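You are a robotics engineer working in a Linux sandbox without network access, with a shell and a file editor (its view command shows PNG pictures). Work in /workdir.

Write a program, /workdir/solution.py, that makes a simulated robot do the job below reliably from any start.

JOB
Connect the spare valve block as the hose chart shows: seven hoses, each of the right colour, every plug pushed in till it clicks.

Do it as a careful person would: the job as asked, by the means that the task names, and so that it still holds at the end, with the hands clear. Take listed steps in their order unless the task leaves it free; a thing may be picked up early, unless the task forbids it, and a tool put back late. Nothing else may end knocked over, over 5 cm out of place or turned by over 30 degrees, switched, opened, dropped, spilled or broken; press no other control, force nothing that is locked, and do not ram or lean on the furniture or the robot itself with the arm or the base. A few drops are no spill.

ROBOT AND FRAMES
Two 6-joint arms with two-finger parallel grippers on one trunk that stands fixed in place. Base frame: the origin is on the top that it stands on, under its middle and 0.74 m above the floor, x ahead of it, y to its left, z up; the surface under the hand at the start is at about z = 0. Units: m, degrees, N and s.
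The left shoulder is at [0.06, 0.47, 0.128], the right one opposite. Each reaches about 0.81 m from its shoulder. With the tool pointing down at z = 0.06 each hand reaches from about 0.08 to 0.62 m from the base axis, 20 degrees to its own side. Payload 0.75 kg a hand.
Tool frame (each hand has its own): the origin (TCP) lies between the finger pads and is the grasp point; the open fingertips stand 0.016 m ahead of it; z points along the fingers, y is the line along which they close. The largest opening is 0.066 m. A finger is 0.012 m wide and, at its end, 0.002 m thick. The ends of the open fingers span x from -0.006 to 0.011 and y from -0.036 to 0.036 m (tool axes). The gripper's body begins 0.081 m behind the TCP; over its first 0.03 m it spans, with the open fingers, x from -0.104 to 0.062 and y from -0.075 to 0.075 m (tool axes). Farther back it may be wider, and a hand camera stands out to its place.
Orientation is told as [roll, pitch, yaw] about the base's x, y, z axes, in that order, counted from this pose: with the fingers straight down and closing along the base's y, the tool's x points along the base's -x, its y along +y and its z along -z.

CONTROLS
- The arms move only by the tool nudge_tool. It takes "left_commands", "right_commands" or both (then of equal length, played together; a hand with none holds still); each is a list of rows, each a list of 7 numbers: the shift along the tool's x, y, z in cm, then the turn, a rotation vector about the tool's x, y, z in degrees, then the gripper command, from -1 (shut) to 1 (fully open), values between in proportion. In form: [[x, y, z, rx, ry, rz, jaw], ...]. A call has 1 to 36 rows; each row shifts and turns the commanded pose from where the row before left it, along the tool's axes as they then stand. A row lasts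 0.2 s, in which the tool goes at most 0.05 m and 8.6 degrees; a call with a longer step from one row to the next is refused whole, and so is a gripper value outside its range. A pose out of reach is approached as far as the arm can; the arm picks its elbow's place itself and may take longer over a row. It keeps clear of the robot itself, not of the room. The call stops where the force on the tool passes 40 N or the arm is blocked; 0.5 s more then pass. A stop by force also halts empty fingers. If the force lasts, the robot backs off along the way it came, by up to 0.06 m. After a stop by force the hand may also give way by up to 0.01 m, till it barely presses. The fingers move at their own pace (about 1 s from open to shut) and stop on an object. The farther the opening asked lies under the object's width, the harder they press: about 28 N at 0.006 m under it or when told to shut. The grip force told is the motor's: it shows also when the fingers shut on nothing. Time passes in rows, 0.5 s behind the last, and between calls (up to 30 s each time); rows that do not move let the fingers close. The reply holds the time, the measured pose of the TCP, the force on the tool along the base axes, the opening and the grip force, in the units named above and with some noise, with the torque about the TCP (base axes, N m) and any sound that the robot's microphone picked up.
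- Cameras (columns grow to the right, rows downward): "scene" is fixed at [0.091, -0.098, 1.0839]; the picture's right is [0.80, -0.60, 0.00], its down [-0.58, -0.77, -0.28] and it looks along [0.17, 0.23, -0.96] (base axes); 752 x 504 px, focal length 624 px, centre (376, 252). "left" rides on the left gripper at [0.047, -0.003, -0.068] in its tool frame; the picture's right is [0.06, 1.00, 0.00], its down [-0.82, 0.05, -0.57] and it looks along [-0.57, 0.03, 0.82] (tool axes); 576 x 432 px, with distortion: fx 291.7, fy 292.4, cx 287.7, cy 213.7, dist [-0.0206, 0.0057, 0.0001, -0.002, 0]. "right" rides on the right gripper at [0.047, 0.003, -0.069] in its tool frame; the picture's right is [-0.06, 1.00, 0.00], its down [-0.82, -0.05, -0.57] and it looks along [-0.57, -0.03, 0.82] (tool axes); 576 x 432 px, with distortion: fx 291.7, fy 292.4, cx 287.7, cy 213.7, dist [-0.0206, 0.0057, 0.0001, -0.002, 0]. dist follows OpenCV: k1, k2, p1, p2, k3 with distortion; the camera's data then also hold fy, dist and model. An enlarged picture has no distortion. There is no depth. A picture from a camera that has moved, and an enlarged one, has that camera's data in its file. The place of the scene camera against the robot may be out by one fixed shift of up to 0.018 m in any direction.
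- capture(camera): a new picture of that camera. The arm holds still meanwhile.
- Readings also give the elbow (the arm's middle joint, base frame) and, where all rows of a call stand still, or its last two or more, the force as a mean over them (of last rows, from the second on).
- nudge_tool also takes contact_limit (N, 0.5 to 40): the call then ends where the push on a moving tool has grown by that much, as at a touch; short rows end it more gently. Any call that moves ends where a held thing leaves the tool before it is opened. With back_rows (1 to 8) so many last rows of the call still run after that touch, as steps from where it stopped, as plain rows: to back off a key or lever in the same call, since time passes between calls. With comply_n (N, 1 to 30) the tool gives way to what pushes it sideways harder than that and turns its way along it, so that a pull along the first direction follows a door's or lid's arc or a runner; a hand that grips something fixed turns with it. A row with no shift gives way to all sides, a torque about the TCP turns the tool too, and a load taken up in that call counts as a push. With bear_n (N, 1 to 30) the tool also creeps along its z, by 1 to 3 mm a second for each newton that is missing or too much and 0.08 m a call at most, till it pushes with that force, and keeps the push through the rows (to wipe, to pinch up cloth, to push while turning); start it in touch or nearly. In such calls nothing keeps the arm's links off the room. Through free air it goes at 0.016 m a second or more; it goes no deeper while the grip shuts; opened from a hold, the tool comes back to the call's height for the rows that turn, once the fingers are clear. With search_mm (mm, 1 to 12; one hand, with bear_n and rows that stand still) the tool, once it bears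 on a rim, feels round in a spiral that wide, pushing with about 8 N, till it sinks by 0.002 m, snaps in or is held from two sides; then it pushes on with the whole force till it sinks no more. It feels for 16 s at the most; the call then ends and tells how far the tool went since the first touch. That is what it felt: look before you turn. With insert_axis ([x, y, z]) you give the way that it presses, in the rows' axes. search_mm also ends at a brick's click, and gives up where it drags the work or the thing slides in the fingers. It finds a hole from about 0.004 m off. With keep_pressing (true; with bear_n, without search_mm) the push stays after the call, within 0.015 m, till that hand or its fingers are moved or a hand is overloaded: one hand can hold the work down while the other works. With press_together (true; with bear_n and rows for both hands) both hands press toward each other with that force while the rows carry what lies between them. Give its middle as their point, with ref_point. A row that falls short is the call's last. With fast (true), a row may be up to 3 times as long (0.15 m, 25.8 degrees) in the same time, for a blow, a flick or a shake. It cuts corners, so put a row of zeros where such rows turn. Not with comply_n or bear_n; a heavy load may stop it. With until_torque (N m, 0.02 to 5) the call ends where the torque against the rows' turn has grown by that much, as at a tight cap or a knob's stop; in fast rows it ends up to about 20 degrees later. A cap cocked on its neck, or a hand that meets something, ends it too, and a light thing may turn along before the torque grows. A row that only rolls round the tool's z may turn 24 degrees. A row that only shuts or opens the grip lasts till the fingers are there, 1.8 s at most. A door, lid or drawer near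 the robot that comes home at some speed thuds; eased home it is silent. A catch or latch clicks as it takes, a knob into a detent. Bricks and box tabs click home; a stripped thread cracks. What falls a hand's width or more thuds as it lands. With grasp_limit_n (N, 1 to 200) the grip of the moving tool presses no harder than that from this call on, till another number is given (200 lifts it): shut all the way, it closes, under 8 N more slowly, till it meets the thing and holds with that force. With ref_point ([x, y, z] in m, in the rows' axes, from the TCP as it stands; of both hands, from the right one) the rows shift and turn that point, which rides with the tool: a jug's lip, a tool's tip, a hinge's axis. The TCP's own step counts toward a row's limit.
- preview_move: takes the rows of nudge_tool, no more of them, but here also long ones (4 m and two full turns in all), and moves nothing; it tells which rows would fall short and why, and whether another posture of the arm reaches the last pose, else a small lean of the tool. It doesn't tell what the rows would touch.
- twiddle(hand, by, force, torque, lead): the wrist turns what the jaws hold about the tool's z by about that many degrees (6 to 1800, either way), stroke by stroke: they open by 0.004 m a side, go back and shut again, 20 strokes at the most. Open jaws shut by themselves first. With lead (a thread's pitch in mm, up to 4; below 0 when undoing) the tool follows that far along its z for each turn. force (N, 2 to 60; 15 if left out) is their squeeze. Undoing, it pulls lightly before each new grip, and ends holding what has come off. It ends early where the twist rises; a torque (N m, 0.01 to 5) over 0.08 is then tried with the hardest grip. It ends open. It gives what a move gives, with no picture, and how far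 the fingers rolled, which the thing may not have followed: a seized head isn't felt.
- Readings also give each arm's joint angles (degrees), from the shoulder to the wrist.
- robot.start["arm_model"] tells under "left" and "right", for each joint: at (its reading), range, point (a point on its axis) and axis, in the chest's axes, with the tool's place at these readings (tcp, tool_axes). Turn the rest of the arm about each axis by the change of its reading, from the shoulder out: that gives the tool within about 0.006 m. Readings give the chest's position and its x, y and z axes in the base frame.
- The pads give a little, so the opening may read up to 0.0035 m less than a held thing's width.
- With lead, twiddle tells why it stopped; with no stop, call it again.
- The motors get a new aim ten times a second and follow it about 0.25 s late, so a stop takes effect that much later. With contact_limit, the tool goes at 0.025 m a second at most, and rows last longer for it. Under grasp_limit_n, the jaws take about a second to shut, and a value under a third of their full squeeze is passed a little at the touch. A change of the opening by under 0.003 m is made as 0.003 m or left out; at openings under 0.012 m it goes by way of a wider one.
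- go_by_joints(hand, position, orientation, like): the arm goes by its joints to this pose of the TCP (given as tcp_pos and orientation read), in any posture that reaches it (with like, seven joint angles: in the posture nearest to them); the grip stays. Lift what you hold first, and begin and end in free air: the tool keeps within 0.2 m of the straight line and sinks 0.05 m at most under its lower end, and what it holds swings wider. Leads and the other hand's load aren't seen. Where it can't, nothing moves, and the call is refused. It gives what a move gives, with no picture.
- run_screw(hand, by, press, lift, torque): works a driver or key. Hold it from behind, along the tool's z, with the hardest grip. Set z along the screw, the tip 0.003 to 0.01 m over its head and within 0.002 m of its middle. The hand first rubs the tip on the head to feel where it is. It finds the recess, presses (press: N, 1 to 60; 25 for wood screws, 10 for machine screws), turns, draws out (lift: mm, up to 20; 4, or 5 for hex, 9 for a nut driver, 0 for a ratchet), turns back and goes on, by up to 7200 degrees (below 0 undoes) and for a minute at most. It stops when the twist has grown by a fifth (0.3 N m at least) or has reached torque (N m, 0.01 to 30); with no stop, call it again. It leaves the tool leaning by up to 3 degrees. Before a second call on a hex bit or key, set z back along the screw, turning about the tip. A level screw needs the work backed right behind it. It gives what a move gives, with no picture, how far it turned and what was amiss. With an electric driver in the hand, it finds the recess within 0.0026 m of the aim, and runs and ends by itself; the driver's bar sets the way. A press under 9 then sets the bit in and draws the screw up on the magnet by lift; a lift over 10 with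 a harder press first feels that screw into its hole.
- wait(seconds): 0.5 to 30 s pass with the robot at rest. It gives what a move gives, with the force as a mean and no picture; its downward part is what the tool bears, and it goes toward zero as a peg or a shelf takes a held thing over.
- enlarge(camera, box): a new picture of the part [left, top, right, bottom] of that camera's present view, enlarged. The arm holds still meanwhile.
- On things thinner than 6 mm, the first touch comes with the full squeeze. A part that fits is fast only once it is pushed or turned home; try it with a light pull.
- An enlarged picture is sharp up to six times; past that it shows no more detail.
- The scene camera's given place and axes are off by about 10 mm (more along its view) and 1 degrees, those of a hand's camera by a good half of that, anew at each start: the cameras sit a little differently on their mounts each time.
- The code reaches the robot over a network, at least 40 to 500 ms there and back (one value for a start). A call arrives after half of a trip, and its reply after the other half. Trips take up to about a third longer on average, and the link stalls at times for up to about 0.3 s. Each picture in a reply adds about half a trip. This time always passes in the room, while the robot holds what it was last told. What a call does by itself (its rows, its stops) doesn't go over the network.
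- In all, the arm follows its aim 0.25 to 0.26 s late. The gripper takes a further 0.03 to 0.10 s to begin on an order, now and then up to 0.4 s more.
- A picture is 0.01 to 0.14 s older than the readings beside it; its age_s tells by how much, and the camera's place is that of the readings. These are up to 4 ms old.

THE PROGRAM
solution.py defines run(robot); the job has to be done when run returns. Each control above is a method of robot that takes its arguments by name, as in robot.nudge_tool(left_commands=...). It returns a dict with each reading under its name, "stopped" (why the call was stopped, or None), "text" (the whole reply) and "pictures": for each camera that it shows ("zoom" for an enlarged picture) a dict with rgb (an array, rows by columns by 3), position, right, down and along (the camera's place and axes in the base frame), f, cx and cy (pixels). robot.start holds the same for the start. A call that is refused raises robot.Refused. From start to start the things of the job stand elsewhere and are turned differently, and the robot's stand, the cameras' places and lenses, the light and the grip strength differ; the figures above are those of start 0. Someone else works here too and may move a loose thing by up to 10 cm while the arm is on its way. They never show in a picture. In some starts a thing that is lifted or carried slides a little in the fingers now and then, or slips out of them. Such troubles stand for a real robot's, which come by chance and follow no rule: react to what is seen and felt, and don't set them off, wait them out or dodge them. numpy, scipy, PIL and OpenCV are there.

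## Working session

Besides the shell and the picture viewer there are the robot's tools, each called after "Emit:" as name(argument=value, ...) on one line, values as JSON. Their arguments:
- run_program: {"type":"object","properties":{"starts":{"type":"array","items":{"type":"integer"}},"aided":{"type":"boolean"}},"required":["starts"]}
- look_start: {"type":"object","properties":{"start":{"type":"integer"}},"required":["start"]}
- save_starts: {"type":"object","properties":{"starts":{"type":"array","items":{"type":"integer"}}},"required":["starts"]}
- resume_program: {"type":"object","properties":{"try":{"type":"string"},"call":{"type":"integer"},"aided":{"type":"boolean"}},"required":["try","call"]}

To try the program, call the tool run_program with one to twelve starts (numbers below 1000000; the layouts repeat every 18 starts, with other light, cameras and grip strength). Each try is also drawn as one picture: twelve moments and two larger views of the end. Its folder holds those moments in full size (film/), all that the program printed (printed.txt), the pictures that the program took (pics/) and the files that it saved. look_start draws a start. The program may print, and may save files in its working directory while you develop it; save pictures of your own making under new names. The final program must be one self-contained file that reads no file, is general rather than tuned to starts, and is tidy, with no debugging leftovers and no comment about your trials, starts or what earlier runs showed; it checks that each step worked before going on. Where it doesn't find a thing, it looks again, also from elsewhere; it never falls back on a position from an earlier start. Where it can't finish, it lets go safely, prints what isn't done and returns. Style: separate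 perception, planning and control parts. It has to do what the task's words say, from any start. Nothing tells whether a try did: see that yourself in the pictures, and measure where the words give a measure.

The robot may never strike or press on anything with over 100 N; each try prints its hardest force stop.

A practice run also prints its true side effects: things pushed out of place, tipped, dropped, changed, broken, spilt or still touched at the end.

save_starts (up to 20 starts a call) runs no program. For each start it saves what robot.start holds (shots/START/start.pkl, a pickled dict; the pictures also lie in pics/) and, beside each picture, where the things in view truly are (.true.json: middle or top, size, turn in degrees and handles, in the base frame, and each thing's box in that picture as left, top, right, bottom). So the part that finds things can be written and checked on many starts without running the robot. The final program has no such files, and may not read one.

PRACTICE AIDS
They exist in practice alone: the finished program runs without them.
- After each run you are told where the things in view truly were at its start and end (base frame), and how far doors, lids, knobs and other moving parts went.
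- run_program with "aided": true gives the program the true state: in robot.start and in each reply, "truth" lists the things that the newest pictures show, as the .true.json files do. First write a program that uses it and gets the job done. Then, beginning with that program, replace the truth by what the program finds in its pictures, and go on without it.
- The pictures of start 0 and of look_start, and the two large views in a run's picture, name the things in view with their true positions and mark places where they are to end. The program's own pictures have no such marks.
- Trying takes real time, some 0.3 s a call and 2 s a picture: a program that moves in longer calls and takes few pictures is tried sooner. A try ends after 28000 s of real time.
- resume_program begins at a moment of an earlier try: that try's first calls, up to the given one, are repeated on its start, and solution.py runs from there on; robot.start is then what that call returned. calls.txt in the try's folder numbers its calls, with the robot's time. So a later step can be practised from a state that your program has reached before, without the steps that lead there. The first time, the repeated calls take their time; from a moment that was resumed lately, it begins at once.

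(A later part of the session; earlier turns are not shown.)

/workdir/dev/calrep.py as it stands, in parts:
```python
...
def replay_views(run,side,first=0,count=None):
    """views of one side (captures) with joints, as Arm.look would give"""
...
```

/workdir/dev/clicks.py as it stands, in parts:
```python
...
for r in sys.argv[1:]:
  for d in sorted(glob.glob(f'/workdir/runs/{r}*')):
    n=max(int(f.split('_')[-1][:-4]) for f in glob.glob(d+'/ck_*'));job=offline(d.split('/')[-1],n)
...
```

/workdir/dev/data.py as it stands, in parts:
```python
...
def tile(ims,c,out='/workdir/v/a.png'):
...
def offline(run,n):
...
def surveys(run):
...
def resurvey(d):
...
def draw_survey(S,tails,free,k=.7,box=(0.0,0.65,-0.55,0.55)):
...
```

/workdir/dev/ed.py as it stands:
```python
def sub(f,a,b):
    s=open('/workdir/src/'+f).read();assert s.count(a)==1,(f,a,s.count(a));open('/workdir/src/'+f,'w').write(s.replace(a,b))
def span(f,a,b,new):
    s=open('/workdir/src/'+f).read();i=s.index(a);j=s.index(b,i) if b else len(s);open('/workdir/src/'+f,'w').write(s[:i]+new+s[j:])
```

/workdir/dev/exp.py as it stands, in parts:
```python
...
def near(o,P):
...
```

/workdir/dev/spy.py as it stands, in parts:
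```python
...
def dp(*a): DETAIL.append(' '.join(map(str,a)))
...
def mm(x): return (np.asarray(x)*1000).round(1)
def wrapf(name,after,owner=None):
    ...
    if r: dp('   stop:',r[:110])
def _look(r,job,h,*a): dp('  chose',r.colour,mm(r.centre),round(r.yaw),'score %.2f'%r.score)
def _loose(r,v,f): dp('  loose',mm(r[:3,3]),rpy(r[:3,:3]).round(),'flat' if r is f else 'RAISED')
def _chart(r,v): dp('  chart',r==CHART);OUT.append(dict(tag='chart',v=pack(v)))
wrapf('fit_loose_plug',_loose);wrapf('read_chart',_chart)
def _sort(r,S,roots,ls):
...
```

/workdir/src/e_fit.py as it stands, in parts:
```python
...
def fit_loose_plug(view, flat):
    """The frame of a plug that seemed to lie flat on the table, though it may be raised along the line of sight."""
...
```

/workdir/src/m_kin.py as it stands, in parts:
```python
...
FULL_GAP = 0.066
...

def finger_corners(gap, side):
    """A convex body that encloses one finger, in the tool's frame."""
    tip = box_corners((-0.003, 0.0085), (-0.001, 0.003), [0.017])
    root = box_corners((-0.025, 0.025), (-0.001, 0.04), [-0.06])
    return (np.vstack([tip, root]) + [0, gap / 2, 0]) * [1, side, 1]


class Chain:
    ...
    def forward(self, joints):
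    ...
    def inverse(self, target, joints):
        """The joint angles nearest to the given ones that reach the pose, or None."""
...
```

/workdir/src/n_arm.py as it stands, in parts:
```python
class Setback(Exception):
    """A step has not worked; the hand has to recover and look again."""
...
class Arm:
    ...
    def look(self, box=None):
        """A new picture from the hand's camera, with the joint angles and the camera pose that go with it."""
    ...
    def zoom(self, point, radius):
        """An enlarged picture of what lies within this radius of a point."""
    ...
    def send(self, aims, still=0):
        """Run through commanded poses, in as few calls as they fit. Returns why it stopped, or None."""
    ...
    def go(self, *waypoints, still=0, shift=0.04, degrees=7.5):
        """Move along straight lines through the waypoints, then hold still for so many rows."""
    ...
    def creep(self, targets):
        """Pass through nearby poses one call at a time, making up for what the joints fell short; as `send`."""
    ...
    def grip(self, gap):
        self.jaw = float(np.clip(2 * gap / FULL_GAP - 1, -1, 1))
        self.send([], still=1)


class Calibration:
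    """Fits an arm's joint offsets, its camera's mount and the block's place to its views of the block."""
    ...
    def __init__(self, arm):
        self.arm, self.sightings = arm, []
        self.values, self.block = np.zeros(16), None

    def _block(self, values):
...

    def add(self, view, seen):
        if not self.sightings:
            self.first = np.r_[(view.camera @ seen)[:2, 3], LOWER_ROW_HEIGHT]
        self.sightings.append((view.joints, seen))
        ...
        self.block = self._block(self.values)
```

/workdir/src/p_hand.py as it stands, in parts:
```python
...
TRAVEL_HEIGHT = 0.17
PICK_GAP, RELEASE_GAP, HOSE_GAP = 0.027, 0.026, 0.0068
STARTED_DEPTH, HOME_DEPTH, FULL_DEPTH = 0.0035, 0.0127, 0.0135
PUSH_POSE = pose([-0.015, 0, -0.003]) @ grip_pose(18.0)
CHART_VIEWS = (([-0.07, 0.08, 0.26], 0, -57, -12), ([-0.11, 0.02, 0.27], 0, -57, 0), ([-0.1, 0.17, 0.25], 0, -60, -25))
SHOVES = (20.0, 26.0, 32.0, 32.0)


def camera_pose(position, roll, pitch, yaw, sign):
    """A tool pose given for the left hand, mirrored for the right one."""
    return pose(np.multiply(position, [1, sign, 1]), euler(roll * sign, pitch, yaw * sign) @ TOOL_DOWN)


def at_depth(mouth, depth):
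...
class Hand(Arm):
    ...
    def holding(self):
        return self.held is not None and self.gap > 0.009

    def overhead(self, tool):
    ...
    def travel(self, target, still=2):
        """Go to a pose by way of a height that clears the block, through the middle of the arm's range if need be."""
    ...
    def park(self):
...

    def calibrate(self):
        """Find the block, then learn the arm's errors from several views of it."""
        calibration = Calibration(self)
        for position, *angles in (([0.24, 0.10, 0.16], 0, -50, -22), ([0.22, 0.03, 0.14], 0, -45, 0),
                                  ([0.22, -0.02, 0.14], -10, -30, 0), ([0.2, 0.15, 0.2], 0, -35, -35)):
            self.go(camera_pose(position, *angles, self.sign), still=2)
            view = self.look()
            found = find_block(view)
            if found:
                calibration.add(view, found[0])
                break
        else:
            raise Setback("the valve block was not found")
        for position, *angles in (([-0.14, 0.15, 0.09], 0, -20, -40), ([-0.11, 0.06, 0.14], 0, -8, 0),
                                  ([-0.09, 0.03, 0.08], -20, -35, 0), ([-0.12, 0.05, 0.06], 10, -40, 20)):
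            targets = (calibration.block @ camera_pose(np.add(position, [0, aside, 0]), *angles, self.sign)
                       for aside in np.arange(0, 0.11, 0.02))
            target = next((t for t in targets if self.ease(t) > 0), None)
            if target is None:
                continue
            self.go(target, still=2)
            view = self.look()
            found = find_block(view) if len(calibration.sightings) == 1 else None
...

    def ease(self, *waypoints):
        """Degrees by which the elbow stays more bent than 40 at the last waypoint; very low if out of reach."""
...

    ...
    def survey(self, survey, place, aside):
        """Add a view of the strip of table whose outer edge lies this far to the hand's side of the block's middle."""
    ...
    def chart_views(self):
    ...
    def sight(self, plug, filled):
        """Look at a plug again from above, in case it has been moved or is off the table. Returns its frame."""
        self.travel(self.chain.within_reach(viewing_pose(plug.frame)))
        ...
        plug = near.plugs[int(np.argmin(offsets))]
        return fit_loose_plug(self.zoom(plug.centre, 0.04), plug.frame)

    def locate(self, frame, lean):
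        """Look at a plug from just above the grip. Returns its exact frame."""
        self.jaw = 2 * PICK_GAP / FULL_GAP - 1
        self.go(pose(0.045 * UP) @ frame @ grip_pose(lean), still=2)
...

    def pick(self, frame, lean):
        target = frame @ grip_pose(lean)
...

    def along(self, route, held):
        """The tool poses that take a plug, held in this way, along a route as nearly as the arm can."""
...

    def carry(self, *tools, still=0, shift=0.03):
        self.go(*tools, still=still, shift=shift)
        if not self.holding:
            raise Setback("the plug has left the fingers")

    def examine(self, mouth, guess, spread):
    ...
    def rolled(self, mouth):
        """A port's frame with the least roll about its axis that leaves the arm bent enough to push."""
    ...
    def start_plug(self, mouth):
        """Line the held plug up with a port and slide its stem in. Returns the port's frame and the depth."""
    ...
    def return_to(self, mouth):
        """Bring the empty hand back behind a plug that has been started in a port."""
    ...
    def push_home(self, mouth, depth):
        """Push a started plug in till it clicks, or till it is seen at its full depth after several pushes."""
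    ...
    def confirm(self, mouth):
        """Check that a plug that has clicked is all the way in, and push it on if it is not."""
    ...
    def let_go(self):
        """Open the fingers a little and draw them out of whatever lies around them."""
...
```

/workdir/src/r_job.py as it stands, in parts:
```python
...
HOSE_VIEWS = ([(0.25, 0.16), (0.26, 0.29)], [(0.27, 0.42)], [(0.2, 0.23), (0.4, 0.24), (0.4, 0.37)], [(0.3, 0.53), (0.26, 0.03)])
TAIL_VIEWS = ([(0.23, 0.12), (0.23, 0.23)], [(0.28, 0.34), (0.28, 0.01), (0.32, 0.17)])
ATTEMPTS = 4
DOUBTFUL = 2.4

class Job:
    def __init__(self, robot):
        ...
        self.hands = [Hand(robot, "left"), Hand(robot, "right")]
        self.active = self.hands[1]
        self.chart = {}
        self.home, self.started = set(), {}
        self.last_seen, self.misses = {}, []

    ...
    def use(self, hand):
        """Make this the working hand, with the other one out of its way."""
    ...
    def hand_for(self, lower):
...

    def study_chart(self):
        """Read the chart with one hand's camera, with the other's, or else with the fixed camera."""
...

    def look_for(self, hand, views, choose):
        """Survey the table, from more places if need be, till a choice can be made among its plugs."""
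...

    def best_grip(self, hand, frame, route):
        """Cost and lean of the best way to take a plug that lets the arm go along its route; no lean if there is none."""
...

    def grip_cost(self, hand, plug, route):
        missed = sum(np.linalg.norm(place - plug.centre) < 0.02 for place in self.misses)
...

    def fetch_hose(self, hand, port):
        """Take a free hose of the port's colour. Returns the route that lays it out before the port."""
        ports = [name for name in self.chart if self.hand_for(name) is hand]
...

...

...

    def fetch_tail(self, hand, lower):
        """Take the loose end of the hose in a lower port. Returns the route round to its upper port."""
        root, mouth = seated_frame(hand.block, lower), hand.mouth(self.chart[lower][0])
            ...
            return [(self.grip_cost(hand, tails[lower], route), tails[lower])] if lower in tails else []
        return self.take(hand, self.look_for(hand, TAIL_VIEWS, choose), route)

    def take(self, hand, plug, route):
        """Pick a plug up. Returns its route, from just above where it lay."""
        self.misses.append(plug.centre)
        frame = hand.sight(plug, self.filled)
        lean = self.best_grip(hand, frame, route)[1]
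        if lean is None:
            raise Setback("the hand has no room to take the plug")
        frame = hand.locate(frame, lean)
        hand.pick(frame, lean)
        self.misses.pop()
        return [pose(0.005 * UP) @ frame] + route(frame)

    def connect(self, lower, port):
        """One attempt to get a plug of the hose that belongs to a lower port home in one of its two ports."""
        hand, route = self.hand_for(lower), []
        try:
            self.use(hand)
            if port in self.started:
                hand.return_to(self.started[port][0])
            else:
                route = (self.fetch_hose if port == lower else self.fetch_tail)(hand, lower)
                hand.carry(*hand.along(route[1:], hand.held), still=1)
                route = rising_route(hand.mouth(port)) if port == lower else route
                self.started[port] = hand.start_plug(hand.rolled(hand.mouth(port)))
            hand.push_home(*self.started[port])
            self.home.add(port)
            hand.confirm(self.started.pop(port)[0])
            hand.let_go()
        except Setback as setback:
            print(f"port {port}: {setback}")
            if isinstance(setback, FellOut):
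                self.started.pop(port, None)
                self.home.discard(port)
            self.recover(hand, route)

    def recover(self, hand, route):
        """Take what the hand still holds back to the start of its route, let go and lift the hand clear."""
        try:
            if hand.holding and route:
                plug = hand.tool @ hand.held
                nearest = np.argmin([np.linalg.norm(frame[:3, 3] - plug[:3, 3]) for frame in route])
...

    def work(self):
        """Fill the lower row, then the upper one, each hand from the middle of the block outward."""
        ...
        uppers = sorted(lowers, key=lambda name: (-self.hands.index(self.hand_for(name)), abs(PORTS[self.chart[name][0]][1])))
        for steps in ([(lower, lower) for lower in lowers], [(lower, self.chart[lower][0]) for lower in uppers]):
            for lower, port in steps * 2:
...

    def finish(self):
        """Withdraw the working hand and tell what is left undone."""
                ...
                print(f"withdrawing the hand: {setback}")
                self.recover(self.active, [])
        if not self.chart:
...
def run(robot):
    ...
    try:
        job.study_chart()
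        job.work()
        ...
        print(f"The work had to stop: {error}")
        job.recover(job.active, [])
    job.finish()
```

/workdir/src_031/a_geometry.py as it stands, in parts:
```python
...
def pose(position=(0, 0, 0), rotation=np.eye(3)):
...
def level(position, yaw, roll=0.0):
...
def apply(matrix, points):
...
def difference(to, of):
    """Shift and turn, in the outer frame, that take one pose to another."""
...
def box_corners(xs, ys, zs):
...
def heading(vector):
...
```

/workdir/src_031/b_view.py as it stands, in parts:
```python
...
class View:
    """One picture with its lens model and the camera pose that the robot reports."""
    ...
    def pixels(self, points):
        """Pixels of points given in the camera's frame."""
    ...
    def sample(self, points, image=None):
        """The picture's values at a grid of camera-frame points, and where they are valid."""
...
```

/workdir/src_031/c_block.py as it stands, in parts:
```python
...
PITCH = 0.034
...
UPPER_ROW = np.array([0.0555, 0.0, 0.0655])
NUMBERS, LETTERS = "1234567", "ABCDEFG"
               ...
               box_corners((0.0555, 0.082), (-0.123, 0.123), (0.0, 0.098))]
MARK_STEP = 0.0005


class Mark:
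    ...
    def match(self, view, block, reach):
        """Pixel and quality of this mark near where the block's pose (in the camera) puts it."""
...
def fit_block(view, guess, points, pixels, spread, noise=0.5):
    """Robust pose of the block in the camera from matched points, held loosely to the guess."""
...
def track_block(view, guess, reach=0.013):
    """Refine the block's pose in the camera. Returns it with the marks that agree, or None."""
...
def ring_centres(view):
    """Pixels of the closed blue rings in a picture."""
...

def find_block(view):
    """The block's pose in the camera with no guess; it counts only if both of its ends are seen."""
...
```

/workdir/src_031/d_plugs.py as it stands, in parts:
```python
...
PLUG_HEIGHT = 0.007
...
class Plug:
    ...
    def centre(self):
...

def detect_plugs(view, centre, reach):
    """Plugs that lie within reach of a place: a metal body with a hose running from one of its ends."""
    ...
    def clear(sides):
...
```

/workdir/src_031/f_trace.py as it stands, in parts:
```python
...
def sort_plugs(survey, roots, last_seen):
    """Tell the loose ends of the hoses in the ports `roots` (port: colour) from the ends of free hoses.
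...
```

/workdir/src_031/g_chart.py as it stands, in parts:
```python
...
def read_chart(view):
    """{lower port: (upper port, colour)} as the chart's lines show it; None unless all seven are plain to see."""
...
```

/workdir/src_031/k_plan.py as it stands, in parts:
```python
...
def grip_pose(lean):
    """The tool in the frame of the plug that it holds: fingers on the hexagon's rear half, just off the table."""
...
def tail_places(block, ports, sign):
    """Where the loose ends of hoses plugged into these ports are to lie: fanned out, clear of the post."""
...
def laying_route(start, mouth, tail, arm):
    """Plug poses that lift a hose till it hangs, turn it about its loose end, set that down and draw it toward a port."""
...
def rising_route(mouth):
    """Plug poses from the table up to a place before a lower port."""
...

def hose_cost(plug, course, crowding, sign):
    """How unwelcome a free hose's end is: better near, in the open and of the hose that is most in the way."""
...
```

```bash
cd /workdir/dev && python - <<'E'
from ed import *
span('c_block.py','def find_block(view):','','''def ring_lattice(view, rings):
    """The best fit of two overlong rows of ports to these rings: its pose in the camera and which of its ports match."""
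    rays, turned = view.rays(rings), view.camera[:3, :3].T
    gaps = np.linalg.norm(rings[:, None] - rings, axis=2) + np.eye(len(rings)) * 1e6
    spread, fits = np.array([0.03] * 3 + [0.15] * 3), []
    for seed, row in itertools.product(np.argsort(np.linalg.norm(rings - rings.mean(0), axis=1))[:6], (0.0, 1.0)):
        pair = np.c_[rays[seed], -rays[np.argmin(gaps[seed])]]
        depth = abs(np.linalg.lstsq(pair, PITCH * turned[:, 1], rcond=None)[0][0])
        lattice = pose(rays[seed] * depth - turned @ UPPER_ROW * row, turned)
        for gate in (0.4, 0.4, 0.25, 0.15, 0.1):
            distance = np.linalg.norm(view.pixels(apply(lattice, LATTICE))[..., None, :] - rings, axis=-1)
            matched = distance.min(-1) < gate * gaps[seed].min()
            if matched.sum() >= 3:
                lattice, _ = fit_block(view, lattice, LATTICE[matched], rings[distance.argmin(-1)[matched]], spread, 2.0)
        fits.append((lattice, matched))
    return max(fits, key=lambda fit: fit[1].any(1).all() * len(set(np.nonzero(fit[1])[1])) + fit[1].sum())


def find_block(view, guess=None):
    """The block's pose in the camera with the marks that agree; None if it is not clear where its rows end."""
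    rings = ring_centres(view)
    if len(rings) < 5:
        return None
    lattice, matched = ring_lattice(view, rings)
    in_sight = np.all([view.sample(apply(lattice, LATTICE + [0, y, z]))[1]
                       for y in (-0.011, 0.011) for z in (-0.011, 0.011)], axis=0)
    options = []
    for first in range(len(NUMBERS)):
        block, window = lattice @ pose(LATTICE[0, first + 3]), np.s_[:, first:first + len(NUMBERS)]
        doubt = 3 * (matched.sum() - matched[window].sum()) + (in_sight & ~matched)[window].sum()
        options.append((doubt + (0 if guess is None else abs((inverse(guess) @ block)[1, 3]) / 0.008), block))
    best, second = sorted(options, key=lambda option: option[0])[:2]
    return track_block(view, best[1]) if second[0] - best[0] >= 1 else None
''')
sub('c_block.py','MARK_STEP = 0.0005\n','LATTICE = np.array([[[0.0, -i * PITCH, 0.0] + UPPER_ROW * row for i in range(-6, 7)] for row in (0, 1)])\nMARK_STEP = 0.0005\n')
E
cat > cal2.py <<'E'
from calrep import *
import sys
for d in sorted(sum([glob.glob(f'/workdir/runs/{r}*') for r in sys.argv[1:]],[])):
  run=d.split('/')[-1]
  n=max(int(f.split('_')[-1][:-4]) for f in glob.glob(d+'/ck_*'));job=offline(run,n)
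  for si,side in enumerate(('left','right')):
    A,V=replay_views(run,side,0,5);H=job.hands[si] if job.hands[si].block is not None else job.hands[1-si];out=[]
    for v in V:
        if v.call>V[0].call+12: break
        v.camera=A.chain.forward(v.joints)@A.given_mount
        f=find_block(v)
        if f is None: out.append('None(%d)'%len(ring_centres(v)));continue
        e=(v.camera@f[0])[:3,3]-H.block[:3,3]
        out.append('%d[%d]'%(len(f[1]),e[1]*1000))
    print(run,side,*out,flush=True)
E
python cal2.py 032 031
```

```text
031_start1 left 26[5] 23[4] 28[-2] 29[1] 13[0]
031_start1 right 24[11] 20[17] 30[24] 22[14] 11[13]
031_start10 left 19[3] 19[0] 27[-2] 29[0] None(5)
031_start10 right 23[8] 18[-7] 25[2] 24[5] 10[13]
031_start11 left 25[8] 23[11] 25[15] 30[9] 11[14]
031_start11 right 24[10] 22[23] 26[23] 22[12] 11[16]
031_start12 left 24[7] 20[8] 24[7] 30[4] 10[9]
031_start12 right 24[-2] 18[5] 25[22] 25[4] 11[12]
031_start13 left 23[11] 27[16] 27[28] 28[15] None(5)
031_start13 right 24[-12] 22[-11] 26[2] 24[-4] 10[0]
031_start14 left 30[-8] 30[-6] 28[-9] 30[-8] 13[-6]
031_start14 right 24[-5] 20[0] 29[12] 24[0] 10[11]
031_start15 left 16[10] 17[4] 24[4] 26[6] 10[10]
031_start15 right 22[11] 21[6] 25[5] 20[-24] None(4)
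031_start16 left 29[-18] 26[-17] 27[-27] 30[-18] 15[-15]
031_start16 right 23[27] 22[16] 29[18] 22[22] 10[22]
031_start17 left 28[-18] 30[-26] 28[-26] 28[-19] 15[-13]
031_start17 right 22[6] 19[3] 29[14] 24[6] 11[16]
031_start6 left 28[11] 28[7] 28[3] 30[7] 13[8]
031_start6 right 23[-18] 19[-10] 21[-11] 20[-49] None(4)
031_start8 left 27[-11] 27[-9] 28[-7] 29[-9] 14[-6]
031_start8 right None(8) 19[-7] 18[-4] 26[-5] 21[-39]
031_start9 left 17[1] 19[1] 24[0] 29[0] 12[2]
031_start9 right 19[14] 20[5] 28[4] 21[9] 10[10]
032_start18 left 21[1] 19[-1] 25[-2] 29[0] 12[-1]
032_start18 right 17[-24] 19[4] 25[10] 20[-45] None(4)
032_start19 left 31[7] 30[4] 29[-2] 31[3] 11[-2]
032_start19 right 19[0] 19[8] 25[11] 21[-30] None(4)
032_start20 left 28[1] 25[-5] 27[-11] 30[-4] 13[-3]
032_start20 right 12[-17] 10[-55] 13[-16] 9[-14] 12[-17]
032_start21 left 20[-2] 19[7] 27[7] 28[1] 10[-8]
032_start21 right 29[-6] 25[-3] 27[3] 30[-3] 14[2]
032_start22 left 24[-6] 27[-15] 27[-19] 29[-11] 12[-8]
032_start22 right 20[7] 19[4] 25[9] 21[8] 10[4]
032_start23 left 30[-2] 29[1] 28[0] 31[-1] 13[-5]
032_start23 right None(8) None(8) 21[-2] 20[-3] 21[-8]
032_start24 left 28[19] 27[16] 28[9] 30[15] 13[8]
032_start24 right 22[-22] 24[-15] 25[-10] 20[-52] 10[-13]
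032_start25 left 16[-3] 19[1] 27[3] 29[-2] 12[-2]
032_start25 right 11[-12] 12[-14] 18[-9] None(7) 13[-12]
032_start26 left 31[-3] 30[-1] 28[-4] 32[-1] 13[-9]
032_start26 right 19[-16] 19[-16] 20[-15] 26[-13] None(6)
032_start27 left 27[6] 25[3] 25[8] 29[6] 14[12]
032_start27 right None(9) 17[9] 13[6] 14[12] None(9)
032_start28 left 18[11] 20[9] 26[0] 29[6] None(4)
032_start28 right 24[9] 20[-2] 26[1] 25[4] 10[11]
032_start29 left 24[6] 20[9] 26[8] 31[5] 14[8]
032_start29 right None(9) 15[10] 15[19] 12[19] None(9)
```

```bash
cd /workdir/dev && python - <<'E'
from ed import *
span('c_block.py','    in_sight = np.all(','    best, second =','''    upper = LATTICE[1] + box_corners([0.0], (-0.011, 0.011), (-0.011, 0.011))[:, None]
    absent = view.sample(apply(lattice, upper))[1].all(0) & ~matched.any(0)
    options = []
    for first in range(len(NUMBERS)):
        block, columns = lattice @ pose(LATTICE[0, first + 3]), slice(first, first + len(NUMBERS))
        doubt = 2 * (matched.sum() - matched[:, columns].sum()) + absent[columns].sum()
        options.append((doubt + (0 if guess is None else abs((inverse(guess) @ block)[1, 3]) / 0.008), block))
''')
E
python cal2.py 032 031 | grep -n "None\|\[-[2-9][0-9]\|\[[2-9][0-9]"
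```

```text
1:031_start1 left 26[5] 23[4] 28[-2] None(11) 13[0]
2:031_start1 right 24[11] 20[17] 30[24] 22[14] 11[13]
3:031_start10 left 19[3] 19[0] 27[-2] 29[0] None(5)
5:031_start11 left 25[8] 23[11] None(8) 30[9] 11[14]
6:031_start11 right 24[10] 22[23] 26[23] 22[12] 11[16]
7:031_start12 left 24[7] 20[8] 24[7] None(11) 10[9]
8:031_start12 right 24[-2] 18[5] 25[22] 25[4] 11[12]
9:031_start13 left 23[11] 27[16] 27[28] 28[15] None(5)
11:031_start14 left 30[-8] 30[-6] 28[-9] None(11) 13[-6]
14:031_start15 right 22[11] 21[6] 25[5] None(6) None(4)
15:031_start16 left 29[-18] 26[-17] 27[-27] 30[-18] 15[-15]
16:031_start16 right 23[27] 22[16] 29[18] 22[22] 10[22]
17:031_start17 left 28[-18] 30[-26] 28[-26] 28[-19] 15[-13]
19:031_start6 left 28[11] 28[7] 28[3] None(11) 13[8]
20:031_start6 right 23[-18] 19[-10] 21[-11] None(6) None(4)
22:031_start8 right None(8) 19[-7] 18[-4] 26[-5] None(8)
23:031_start9 left 17[1] 19[1] 24[0] None(11) 12[2]
25:032_start18 left 21[1] 19[-1] 25[-2] None(11) 12[-1]
26:032_start18 right 17[-24] 19[4] 25[10] None(8) None(4)
28:032_start19 right 19[0] 19[8] 25[11] None(7) None(4)
30:032_start20 right 12[-17] None(9) 13[-16] 9[-14] 12[-17]
36:032_start23 right None(8) None(8) 21[-2] 20[-3] 21[-8]
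38:032_start24 right 22[-22] 24[-15] 25[-10] None(6) 10[-13]
39:032_start25 left 16[-3] 19[1] 27[3] None(11) 12[-2]
42:032_start26 right 19[-16] 19[-16] 20[-15] 26[-13] None(6)
43:032_start27 left 27[6] 25[3] None(8) 29[6] 14[12]
44:032_start27 right None(9) 17[9] 13[6] 14[12] None(9)
45:032_start28 left 18[11] 20[9] 26[0] None(11) None(4)
48:032_start29 right None(9) 15[10] 15[19] 12[19] None(9)
```

```bash
cd /workdir && grep -n "!!\|==\|chose\|tails\|loose" runs/032_start25/detail.txt | sed -n 20,75p | cut -c1-170; echo; grep -n "!!\|==\|chose\|loose\|creep" runs/032_start24/detail.txt | grep -A22 "== 5" | cut -c1-170
```

```text
191:!! port 5: the valve block was not found
192:== 5 FAILED call 271 t 370.9
193:!! port 5: the valve block was not found
194:== 5 FAILED call 281 t 387.1
195:!! port 5: the valve block was not found
196:== 5 FAILED call 291 t 403.3
197:!! port 6: the valve block was not found
198:== 6 FAILED call 301 t 417.9
199:!! port 6: the valve block was not found
200:== 6 FAILED call 311 t 432.2
201:!! port 6: the valve block was not found
202:== 6 FAILED call 321 t 447.0
203:!! port 6: the valve block was not found
204:== 6 FAILED call 331 t 461.0
205:  tails {'1': (131, 226, 165), '2': (137, 186, 165), '3': (128, 144, 165), '4': (130, 98, 172)} missing [] free 6
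206:  chose red [ 206.  -134.3    7. ] 172 score 0.86
212:  loose [ 210.  -136.3    7. ] [  0.   0. 172.] flat
247:== 7 home call 400 t 556.5
248:  tails {'1': (133, 225, 165), '2': (133, 187, 165), '3': (130, 140, 172), '4': (126, 98, 172), '7': (144, -104, -150)} missing [] free 3
249:  chose black [ 275.7 -114.     7. ] 172 score 0.91
255:  loose [ 275.3 -116.3    7. ] [  0.   0. 172.] flat
303:== 5 home call 469 t 647.4
304:  tails {'1': (133, 224, 165), '2': (135, 186, 165), '3': (128, 144, 165), '4': (128, 98, 172), '5': (137, -14, -158), '7': (142, -104, -150)} missing [] free 1
305:  tails {'1': (133, 224, 165), '2': (135, 186, 165), '3': (128, 144, 165), '4': (128, 98, 172), '5': (138, -10, -165), '7': (142, -104, -150)} missing [] free 1
306:  tails {'1': (133, 224, 165), '2': (135, 186, 165), '3': (131, 139, 172), '4': (129, 93, 180), '5': (138, -10, -165), '7': (145, -105, -150)} missing [] free 1
307:  tails {'1': (134, 224, 165), '2': (134, 186, 165), '3': (128, 140, 172), '4': (129, 93, 180), '5': (138, -10, -165), '7': (145, -105, -150)} missing [] free 1
308:!! port 6: no plug was found that the hand can take
309:== 6 FAILED call 487 t 682.5
310:  tails {'1': (133, 225, 165), '2': (133, 187, 165), '3': (128, 141, 172), '4': (128, 97, 172), '5': (141, -13, -158), '7': (142, -105, -150)} missing [] free 1
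311:  tails {'1': (133, 225, 165), '2': (133, 187, 165), '3': (128, 141, 172), '4': (128, 97, 172), '5': (138, -9, -165), '7': (142, -105, -150)} missing [] free 1
312:  tails {'1': (133, 225, 165), '2': (133, 187, 165), '3': (128, 141, 172), '4': (128, 97, 172), '5': (138, -9, -165), '7': (144, -105, -150)} missing [] free 1
313:  tails {'1': (133, 225, 165), '2': (132, 187, 165), '3': (130, 139, 172), '4': (128, 97, 172), '5': (138, -9, -165), '7': (144, -105, -150)} missing [] free 1
314:!! port 6: no plug was found that the hand can take
315:== 6 FAILED call 505 t 714.6
316:  tails {'1': (130, 226, 165), '2': (134, 186, 165), '3': (128, 143, 165), '4': (128, 97, 172), '5': (138, -14, -158), '7': (142, -105, -150)} missing [] free 2
317:  chose black [205.9 -69.8   7. ] 172 score 0.63
318:!! port 6: the plug is no longer where it was seen
319:== 6 FAILED call 513 t 727.2
320:  tails {'1': (132, 226, 165), '2': (134, 186, 165), '3': (129, 141, 172), '4': (129, 97, 172), '5': (138, -14, -158), '7': (141, -105, -150)} missing [] free 1
321:  tails {'1': (132, 226, 165), '2': (134, 186, 165), '3': (129, 141, 172), '4': (129, 97, 172), '5': (138, -14, -158), '7': (141, -105, -150)} missing [] free 1
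322:  tails {'1': (132, 226, 165), '2': (134, 186, 165), '3': (129, 140, 172), '4': (129, 96, 172), '5': (138, -14, -158), '7': (143, -106, -150)} missing [] free 1
323:  tails {'1': (132, 226, 165), '2': (131, 188, 165), '3': (131, 140, 172), '4': (129, 96, 172), '5': (138, -14, -158), '7': (143, -106, -150)} missing [] free 1
324:!! port 6: no plug was found that the hand can take
325:== 6 FAILED call 531 t 760.5
326:  tails {'1': (134, 224, 165), '2': (134, 186, 165), '3': (128, 140, 172), '4': (127, 93, 180), '5': (140, -14, -158), '7': (143, -105, -150)} missing [] free 1
327:  chose red [ 143.5 -104.9    7. ] -150 score 0.86
333:  loose [ 144.  -108.2    7. ] [   0.    0. -150.] flat
402:== F home call 622 t 877.2
403:  tails {'1': (134, 224, 165), '2': (130, 188, 165), '3': (130, 140, 172), '4': (128, 97, 172), '5': (138, -14, -158)} missing [] free 2
404:  chose black [138.1 -14.4   7. ] -158 score 0.86
410:  loose [138.6 -13.8   7. ] [   0.    0. -165.] flat
474:== G home call 707 t 983.4
475:  tails {'1': (122, 223, 165), '2': (120, 183, 172), '3': (119, 138, 172), '4': (117, 90, 180)} missing [] free 1
476:  chose blue [118.7 138.    7. ] 172 score 0.94
482:  loose [118.5 138.1   7. ] [  0.   0. 172.] flat
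520:== D home call 765 t 1060.3

266:== 5 home call 358 t 527.5
269:  chose black [ 316.2 -343.9    7. ] -165 score 0.85
275:  loose [ 313.6 -349.2    7. ] [   0.    0. -165.] flat
277:   creep err [0.8 5.4 2.3] [-1.6 -1.3 -7.1] F [-3.6  4.3 17.2]
278:!! port 6: the fingers did not get down beside the plug
279:== 6 FAILED call 376 t 560.4
284:  chose black [ 315.9 -343.9    7. ] -165 score 0.89
290:  loose [ 313.2 -349.9    7. ] [   0.    0. -165.] flat
292:   creep err [1.6 5.4 2.5] [-1.5 -1.4 -7.1] F [ 4.   6.1 17. ]
293:!! port 6: the fingers did not get down beside the plug
294:== 6 FAILED call 404 t 617.6
299:  chose black [ 316.8 -343.1    7. ] -165 score 0.92
305:  loose [ 313.8 -348.9    7. ] [   0.    0. -165.] flat
307:   creep err [0.3 5.3 2.7] [-1.5 -1.3 -7.2] F [-1.4  6.  17.1]
308:!! port 6: the fingers did not get down beside the plug
309:== 6 FAILED call 432 t 675.5
314:  chose black [ 318.  -343.7    7. ] -165 score 0.91
320:  loose [ 313.1 -349.5    7. ] [   0.    0. -165.] flat
322:   creep err [1.  5.  2.5] [-1.4 -1.3 -7.2] F [-3.5  4.8 15. ]
326:   creep err [ 0.2 -1.3 -0.3] [-0.3  0.2 -0.2] F [-6.4 -9.1  1.9]
342:   creep err [1.7 0.8 2.5] [ 0.4 -0.1  0.2] F [ 4.6  8.7 -4.7]
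343:   creep err [-1.5 -0.1 -0.7] [-0.3  0.2  0. ] F [-9.  -9.8  1.2]
356:== 6 home call 501 t 789.2
```

```bash
cd /workdir/dev && python - <<'E'
from data import *
S=surveys('032_start25');print(len(S))
ims=[]
for k in (7,10):
    s=resurvey(S[k]);t,f=sort_plugs(s,S[k]['roots'],S[k]['last'])
    print([(p.colour,(p.centre[:2]*1000).round(),round(p.yaw),round(p.score,2)) for p in s.plugs if p.centre[1]<0.05])
    ims.append(draw_survey(s,t,f,k=1.0,box=(0.05,0.65,-0.45,0.2)))
S=surveys('032_start24')
for k,d in enumerate(S):
    if '5' in d['roots'] and '6' not in d['roots']:
        s=resurvey(d);t,f=sort_plugs(s,d['roots'],d['last'])
        if len(d['views'])>=5: ims.append(draw_survey(s,t,f,k=1.0,box=(0.05,0.65,-0.55,0.1)));break
tile(ims,2)
E
```

```text
27
[('black', array([ 480., -100.]), 0, 0.86), ('black', array([137., -14.]), -158, 0.85), ('red', array([ 142., -104.]), -150, 0.84), ('black', array([205., -70.]), 172, 0.58)]
[('black', array([138., -10.]), -165, 0.87), ('red', array([ 145., -105.]), -150, 0.86), ('black', array([ 479., -100.]), 0, 0.86), ('black', array([205., -70.]), 172, 0.58), ('blue', array([ 234., -251.]), 68, 0.55)]
```

View /workdir/v/a.png

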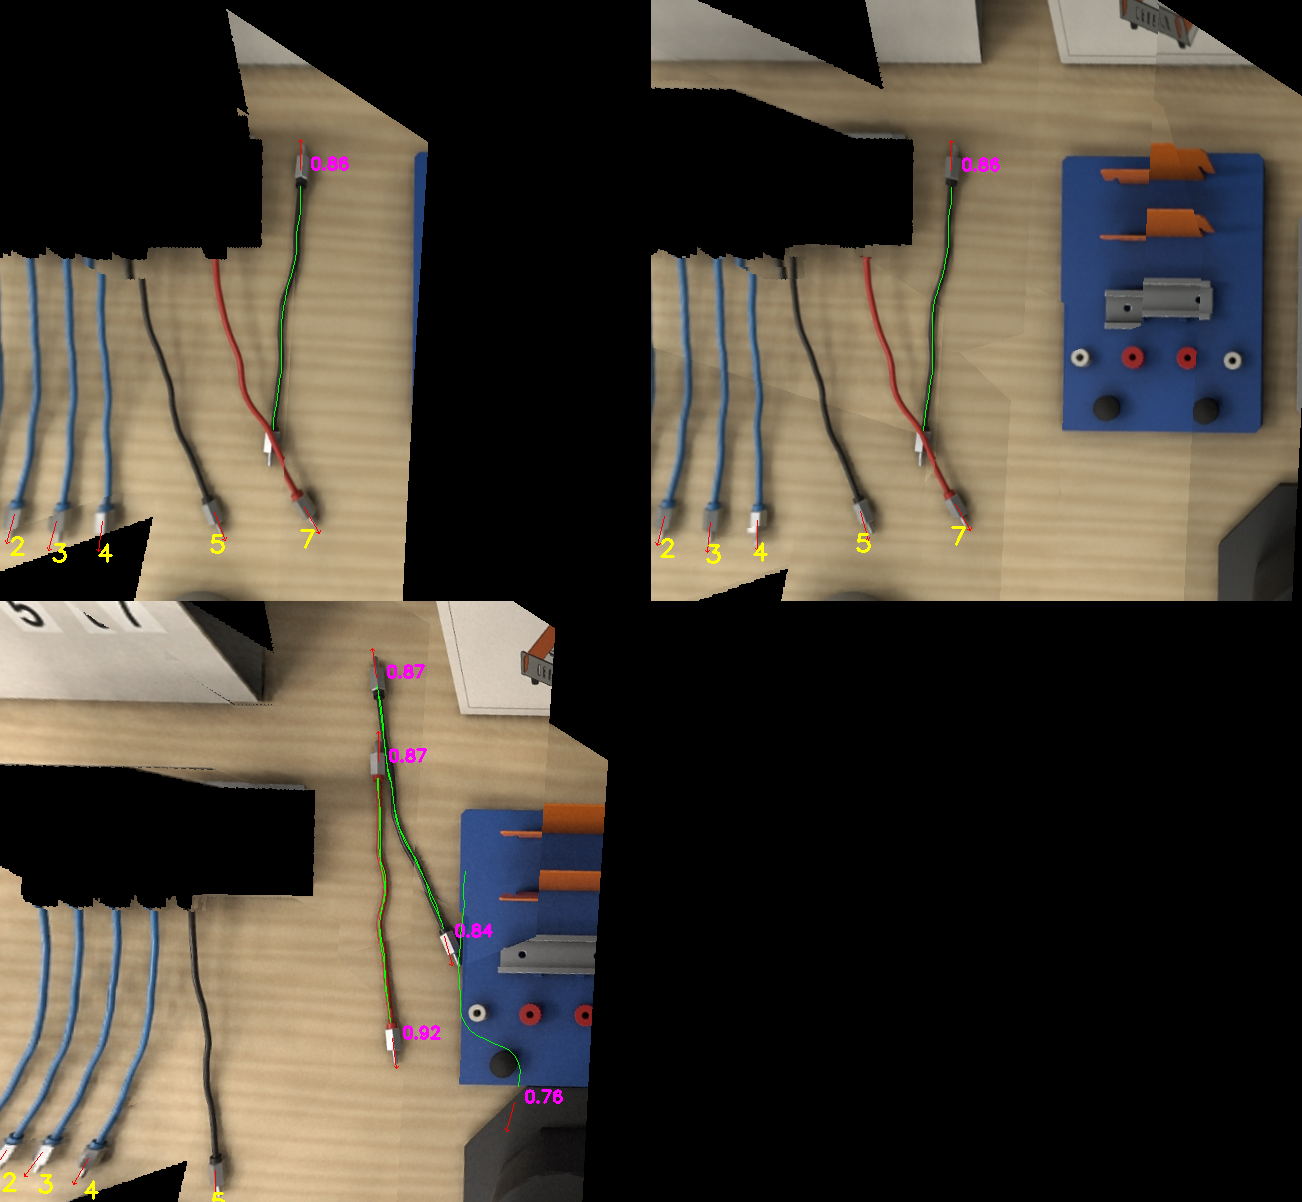

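```bash
cd /workdir/dev && python - <<'E'
from ed import *
# calibration
span('p_hand.py','    def calibrate(self):','    def ease(','''    def calibrate(self):
        """Find the block, then learn the arm's errors from several views of it."""
        calibration = Calibration(self)
        for position, *angles in SEARCH_VIEWS:
            target = camera_pose(position, *angles, self.sign)
            if not calibration.sightings and np.isfinite(self.ease(target)):
                self.go(target, still=2)
                calibration.add(self.look())
        if not calibration.sightings:
            raise Setback("the valve block was not found")
        for position, *angles in BLOCK_VIEWS:
            targets = (calibration.block @ camera_pose(np.add(position, [0, aside, 0]), *angles, self.sign)
                       for aside in np.arange(0, 0.11, 0.02))
            target = next((target for target in targets if self.ease(target) > 0), None)
            if target is not None and len(calibration.sightings) < 5:
                self.go(target, still=2)
                calibration.add(self.look())
        if len(calibration.sightings) < 3:
            raise Setback("too few views of the valve block")
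        self.block = calibration.block

''')
sub('p_hand.py','CHART_VIEWS = (','''SHOVES = (20.0, 26.0, 32.0, 32.0)

# Tool position, roll, pitch and yaw for the left hand: in the base frame for the search, else in the block's.
SEARCH_VIEWS = (([0.24, 0.10, 0.16], 0, -50, -22), ([0.22, 0.03, 0.14], 0, -45, 0), ([0.22, -0.02, 0.14], -10, -30, 0),
                ([0.2, 0.15, 0.2], 0, -35, -35), ([0.2, 0.08, 0.2], 0, -60, -10), ([0.2, 0.2, 0.2], 0, -55, 0))
BLOCK_VIEWS = (([-0.14, 0.15, 0.09], 0, -20, -40), ([-0.11, 0.06, 0.14], 0, -8, 0), ([-0.09, 0.03, 0.08], -20, -35, 0),
               ([-0.12, 0.05, 0.06], 10, -40, 20), ([-0.14, 0.04, 0.1], 0, -45, -5))
CHART_VIEWS = (''')
sub('p_hand.py',''', 0, -60, -25))
SHOVES = (20.0, 26.0, 32.0, 32.0)
''',''', 0, -60, -25))
''')
span('n_arm.py','    def add(self, view, seen):','','''    def add(self, view):
        """Take this view into the fit, if it shows enough of the block."""
        guess = inverse(view.camera) @ self.block if self.sightings else None
        found = find_block(view, guess) or (self.sightings and track_block(view, guess))
        if not found or len(found[1]) < (10 if self.sightings else 13):
            return
        if not self.sightings:
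            self.first = np.r_[(view.camera @ found[0])[:2, 3], LOWER_ROW_HEIGHT]
        self.sightings.append((view.joints, found[0]))
        self.values = least_squares(self._misfit, self.values / self.SPREAD, max_nfev=15).x * self.SPREAD
        self.arm.offsets, self.arm.mount_error = self.values[:6], self.values[6:12]
        self.block = self._block(self.values)
''')
sub('n_arm.py','self.values, self.block = np.zeros(16), None','self.values, self.first, self.block = np.zeros(16), None, None')
# picking
sub('p_hand.py','PICK_GAP, RELEASE_GAP, HOSE_GAP = 0.027, 0.026, 0.0068','PICK_GAP, NARROW_GAP, RELEASE_GAP, HOSE_GAP = 0.027, 0.0215, 0.026, 0.0068\nPLUG_WIDTHS, HOSE_WIDTHS = (0.0125, 0.0175), (0.002, 0.0085)')
span('p_hand.py','    def pick(self','    def along(','''    def pick(self, frame, lean, narrow=False, widths=PLUG_WIDTHS):
        """Lower the fingers on both sides of a plug or hose, and close them on it."""
        target = frame @ grip_pose(lean)
        self.jaw = jaw_for(NARROW_GAP if narrow else PICK_GAP)
        self.go(pose(0.025 * UP) @ target, still=3, shift=0.01)
        stopped = self.creep([pose(height * UP) @ target for height in (0.017, 0.012, 0.004, 0.0005, 0.0005)])
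        if stopped or np.linalg.norm(difference(self.tool, target)[:3]) > 0.006:
            raise Setback("the fingers did not get down to the table")
        self.grip(0.0)
        self.send([], still=1)
        if not widths[0] < self.gap < widths[1]:
            raise Setback(f"the fingers closed to an unexpected {self.gap * 1000:.1f} mm")
        self.held = inverse(grip_pose(lean))

''')
sub('p_hand.py','self.jaw = 2 * PICK_GAP / FULL_GAP - 1','self.jaw = jaw_for(PICK_GAP)')
sub('n_arm.py','self.jaw = float(np.clip(2 * gap / FULL_GAP - 1, -1, 1))','self.jaw = jaw_for(gap)')
sub('m_kin.py','def finger_corners(','''def jaw_for(gap):
    return float(np.clip(2 * gap / FULL_GAP - 1, -1, 1))


def finger_corners(''')
sub('p_hand.py','''        return self.held is not None and self.gap > 0.009
''','''        return self.held is not None and self.gap > HOSE_WIDTHS[0]

    @property
    def holding_plug(self):
        return self.holding and self.gap > HOSE_WIDTHS[1]
''')
sub('p_hand.py','''        self.go(*tools, still=still, shift=shift)
        if not self.holding:''','''        self.go(*tools, still=still, shift=shift)
        if not self.holding_plug:''')
sub('p_hand.py','''        if not self.holding:
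            raise Setback("the plug has left the fingers")
        mouth, plug''','''        if not self.holding_plug:
            raise Setback("the plug has left the fingers")
        mouth, plug''')
sub('p_hand.py','''        """Look at a plug again from above, in case it has been moved or is off the table. Returns its frame."""''','''        """Look at a plug again from above, as it may be moved or raised. Returns its frame and how crowded it lies."""''')
sub('p_hand.py','return fit_loose_plug(self.zoom(plug.centre, 0.04), plug.frame)','return fit_loose_plug(self.zoom(plug.centre, 0.04), plug.frame), near.crowding(plug)')
sub('d_plugs.py','def detect_plugs(','''class Stretch(Plug):
    """A stretch of bare hose, with the frame that a plug would have in its place."""


def detect_plugs(''')
sub('k_plan.py','def hose_cost(','''def stretches(plug, course):
    """Places to take a hose by, a little way from that end of it which is nearer to the robot."""
    course = course if course[0, 0] < course[-1, 0] else course[::-1]
    for k in (3, 5, 7):
        yield Stretch(level(np.r_[course[k, :2], PLUG_HEIGHT - 0.001], heading(course[k - 2] - course[k + 2])), plug.colour, plug.score)


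def hose_cost(''')
# job
span('r_job.py','    def study_chart(','    def look_for(','''    def prepare(self):
        """Calibrate both hands while the block is bare, and read the chart with whichever camera can."""
        for hand in self.hands[::-1]:
            try:
                self.use(hand)
                self.chart = self.chart or next(filter(None, map(read_chart, hand.chart_views())), {})
            except Setback as setback:
                print(f"preparing the {hand.side} hand: {setback}")
        if not self.chart:
            self.active.park()
            self.chart = read_chart(View(self.robot.capture(camera="scene")["pictures"]["scene"])) or {}

''')
sub('r_job.py','self.active = self.hands[1]','self.active = self.hands[0]')
sub('r_job.py','job.study_chart()','job.prepare()')
sub('r_job.py','DOUBTFUL = 2.4','DOUBTFUL, LAST_RESORT = 2.4, 3.6')
span('r_job.py','    def grip_cost(','    def fetch_tail(','''    def misses_at(self, plug):
        return sum(np.linalg.norm(place - plug.centre) < 0.02 for place in self.misses)

    def grip_cost(self, hand, plug, route):
        return self.best_grip(hand, plug.frame, route)[0] + 1.2 * self.misses_at(plug)

    def fetch_hose(self, hand, port):
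        """Take a free hose of the port's colour. Returns the route that lays it out before the port."""
        ports = [name for name in self.chart if self.hand_for(name) is hand]
        mouth, tail = hand.mouth(port), tail_places(hand.block, ports, hand.sign)[port]

        def route(frame):
            return laying_route(frame, mouth, tail, hand)

        def plugs(survey, _, free):
            return [(self.grip_cost(hand, plug, route) + hose_cost(plug, course, survey.crowding(plug), hand.sign), plug)
                    for plug, course in free if plug.colour == self.chart[port][1]]

        def plugs_or_hoses(survey, tails, free):
            options = plugs(survey, tails, free)
            if min([cost for cost, _ in options], default=np.inf) < LAST_RESORT:
                return options
            return options + [(LAST_RESORT + self.grip_cost(hand, stretch, route) + 1.5 * survey.crowding(stretch), stretch)
                              for plug, course in free if plug.colour == self.chart[port][1]
                              for stretch in stretches(plug, course)]
        found = self.look_for(hand, HOSE_VIEWS, plugs_or_hoses)
        if isinstance(found, Stretch):
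            self.lay_anew(hand, found, lambda frame: route(frame) + rising_route(mouth)[::-1])
            found = self.look_for(hand, HOSE_VIEWS, plugs)
        return self.take(hand, found, route)

    def lay_anew(self, hand, stretch, route):
        """Take a hose whose plugs cannot be gripped by the hose itself, and put it down in the open."""
        self.misses.append(stretch.centre)
        lean = self.best_grip(hand, stretch.frame, route)[1]
        if lean is None:
            raise Setback("the hand has no room to take the hose")
        hand.travel(pose(0.045 * UP) @ stretch.frame @ grip_pose(lean))
        hand.pick(stretch.frame, lean, widths=HOSE_WIDTHS)
        self.route = [stretch.frame] + route(stretch.frame)
        hand.go(*hand.along(self.route[1:], hand.held), still=1, shift=0.03)
        hand.let_go()

''')
span('r_job.py','    def take(','    def work(','''    def take(self, hand, plug, route):
        """Pick a plug up and carry it along its route."""
        missed = self.misses_at(plug)
        self.misses.append(plug.centre)
        frame, crowding = hand.sight(plug, self.filled)
        lean = self.best_grip(hand, frame, route)[1]
        if lean is None:
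            raise Setback("the hand has no room to take the plug")
        frame = hand.locate(frame, lean)
        hand.pick(frame, lean, narrow=(crowding > 0.5) != (missed % 2 == 1))
        self.misses.pop()
        self.route = [pose(0.005 * UP) @ frame] + route(frame)
        hand.carry(*hand.along(self.route[1:], hand.held), still=1)

    def connect(self, lower, port):
        """One attempt to get a plug of the hose that belongs to a lower port home in one of its two ports."""
        hand = self.hand_for(lower)
        try:
            self.use(hand)
            if port in self.started:
                hand.return_to(self.started[port][0])
            else:
                (self.fetch_hose if port == lower else self.fetch_tail)(hand, lower)
                self.started[port] = hand.start_plug(hand.rolled(hand.mouth(port)))
            hand.push_home(*self.started[port])
            self.home.add(port)
            hand.confirm(self.started.pop(port)[0])
            hand.let_go()
        except Setback as setback:
            print(f"port {port}: {setback}")
            if isinstance(setback, FellOut):
                self.started.pop(port, None)
                self.home.discard(port)
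            self.recover()

    def recover(self):
        """Take what the working hand still holds back to the start of its route, let go and lift the hand clear."""
        hand = self.active
        try:
            if hand.holding:
                plug = hand.tool @ hand.held
                nearest = np.argmin([np.linalg.norm(frame[:3, 3] - plug[:3, 3]) for frame in self.route])
                drawn = pose(-0.03 * plug[:3, 0] * (nearest > 0)) @ hand.tool
                hand.go(drawn, *hand.along(self.route[nearest::-1], hand.held), still=1, shift=0.03)
        except Setback as setback:
            print(f"putting a plug down: {setback}")
        try:
            hand.let_go()
        except Setback as setback:
            print(f"lifting the hand: {setback}")

''')
sub('r_job.py','''        """Take a free hose of the port's colour. Returns the route that lays it out before the port."""''','''        """Take a free hose of the port's colour by one plug, and lay it out before the port."""''')
sub('r_job.py','''        return self.take(hand, found, route)
''','''        self.take(hand, found, route)
        self.route = rising_route(mouth)
''')
sub('r_job.py','''        """Take the loose end of the hose in a lower port. Returns the route round to its upper port."""''','''        """Take the loose end of the hose in a lower port, and bring it round to its upper port."""''')
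sub('r_job.py','return self.take(hand, self.look_for(hand, TAIL_VIEWS, choose), route)','self.take(hand, self.look_for(hand, TAIL_VIEWS, choose), route)')
sub('r_job.py','self.last_seen, self.misses = {}, []','self.last_seen, self.misses, self.route = {}, [], []')
sub('r_job.py','self.recover(self.active, [])','self.recover()')
sub('r_job.py','job.recover(job.active, [])','job.recover()')
span('r_job.py','        for steps in (','    def finish(','''        steps = 2 * [(lower, lower) for lower in lowers] + 2 * [(lower, self.chart[lower][0]) for lower in uppers]
        for lower, port in 2 * steps:
            for _ in range(ATTEMPTS):
                if port not in self.home and (port == lower or lower in self.home):
                    self.connect(lower, port)

''')
sub('r_job.py','ATTEMPTS = 4','ATTEMPTS = 5')
s=open('spy.py').read()
s=s.replace("dp('  chose',r.colour","dp('  chose',type(r).__name__,r.colour")
s=s.replace("wrapf('fit_loose_plug'","""def _cal(r,c,v): dp('  calib',c.arm.side,len(c.sightings),None if c.block is None else mm(c.block[:3,3]),np.degrees(c.arm.offsets).round(1))
def _sight(r,h,*a): dp('  crowding %.2f'%r[1])
wrapf('add',_cal,Calibration);wrapf('sight',_sight,Hand)
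wrapf('fit_loose_plug'""")
open('spy.py','w').write(s)
E
python - <<'E'
import sys;sys.path.insert(0,'/workdir/dev')
import re,glob,numpy as np
d=[]
for f in glob.glob('/workdir/runs/032*/detail.txt'):
    for l in open(f):
        if 'tip' in l and 'clicked True' in l: d.append(float(re.findall(r'tip \[\s*(-?[\d.]+)',l)[0]))
print(len(d),np.percentile(d,[0,2,5,25,50,75,95,100]),np.sort(d)[:12])
E
ls ../runs/032_start25/ck_* | sort -t_ -k3 -n | tr '\n' ' '; ls ../runs/032_start24/ck_* | sort -t_ -k3 -n| tr '\n' ' '; grep -c "press 5.0" ../runs/032*/detail.txt
```

```text
160 [12.    12.218 12.495 13.2   13.45  13.7   14.    14.2  ] [12.  12.  12.2 12.2 12.3 12.3 12.4 12.4 12.5 12.5 12.6 12.7]
../runs/032_start25/ck_77.pkl ../runs/032_start25/ck_133.pkl ../runs/032_start25/ck_191.pkl ../runs/032_start25/ck_250.pkl ../runs/032_start25/ck_261.pkl ../runs/032_start25/ck_271.pkl ../runs/032_start25/ck_281.pkl ../runs/032_start25/ck_291.pkl ../runs/032_start25/ck_301.pkl ../runs/032_start25/ck_311.pkl ../runs/032_start25/ck_321.pkl ../runs/032_start25/ck_331.pkl ../runs/032_start25/ck_400.pkl ../runs/032_start25/ck_469.pkl ../runs/032_start25/ck_487.pkl ../runs/032_start25/ck_505.pkl ../runs/032_start25/ck_513.pkl ../runs/032_start25/ck_531.pkl ../runs/032_start25/ck_622.pkl ../runs/032_start25/ck_707.pkl ../runs/032_start25/ck_765.pkl ../runs/032_start25/ck_784.pkl ../runs/032_start25/ck_846.pkl ../runs/032_start25/ck_901.pkl ../runs/032_start25/ck_958.pkl ../runs/032_start24/ck_115.pkl ../runs/032_start24/ck_170.pkl ../runs/032_start24/ck_229.pkl ../runs/032_start24/ck_289.pkl ../runs/032_start24/ck_358.pkl ../runs/032_start24/ck_376.pkl ../runs/032_start24/ck_404.pkl ../runs/032_start24/ck_432.pkl ../runs/032_start24/ck_501.pkl ../runs/032_start24/ck_558.pkl ../runs/032_start24/ck_613.pkl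 ../runs/032_start24/ck_668.pkl ../runs/032_start24/ck_727.pkl ../runs/032_start24/ck_797.pkl ../runs/032_start24/ck_868.pkl ../runs/032_start24/ck_949.pkl ../runs/032_start24/ck_1005.pkl ../runs/032_start18/detail.txt:2
../runs/032_start19/detail.txt:1
../runs/032_start20/detail.txt:1
../runs/032_start21/detail.txt:0
../runs/032_start22/detail.txt:0
../runs/032_start23/detail.txt:1
../runs/032_start24/detail.txt:3
../runs/032_start25/detail.txt:1
../runs/032_start26/detail.txt:1
../runs/032_start27/detail.txt:0
../runs/032_start28/detail.txt:2
../runs/032_start29/detail.txt:0
```

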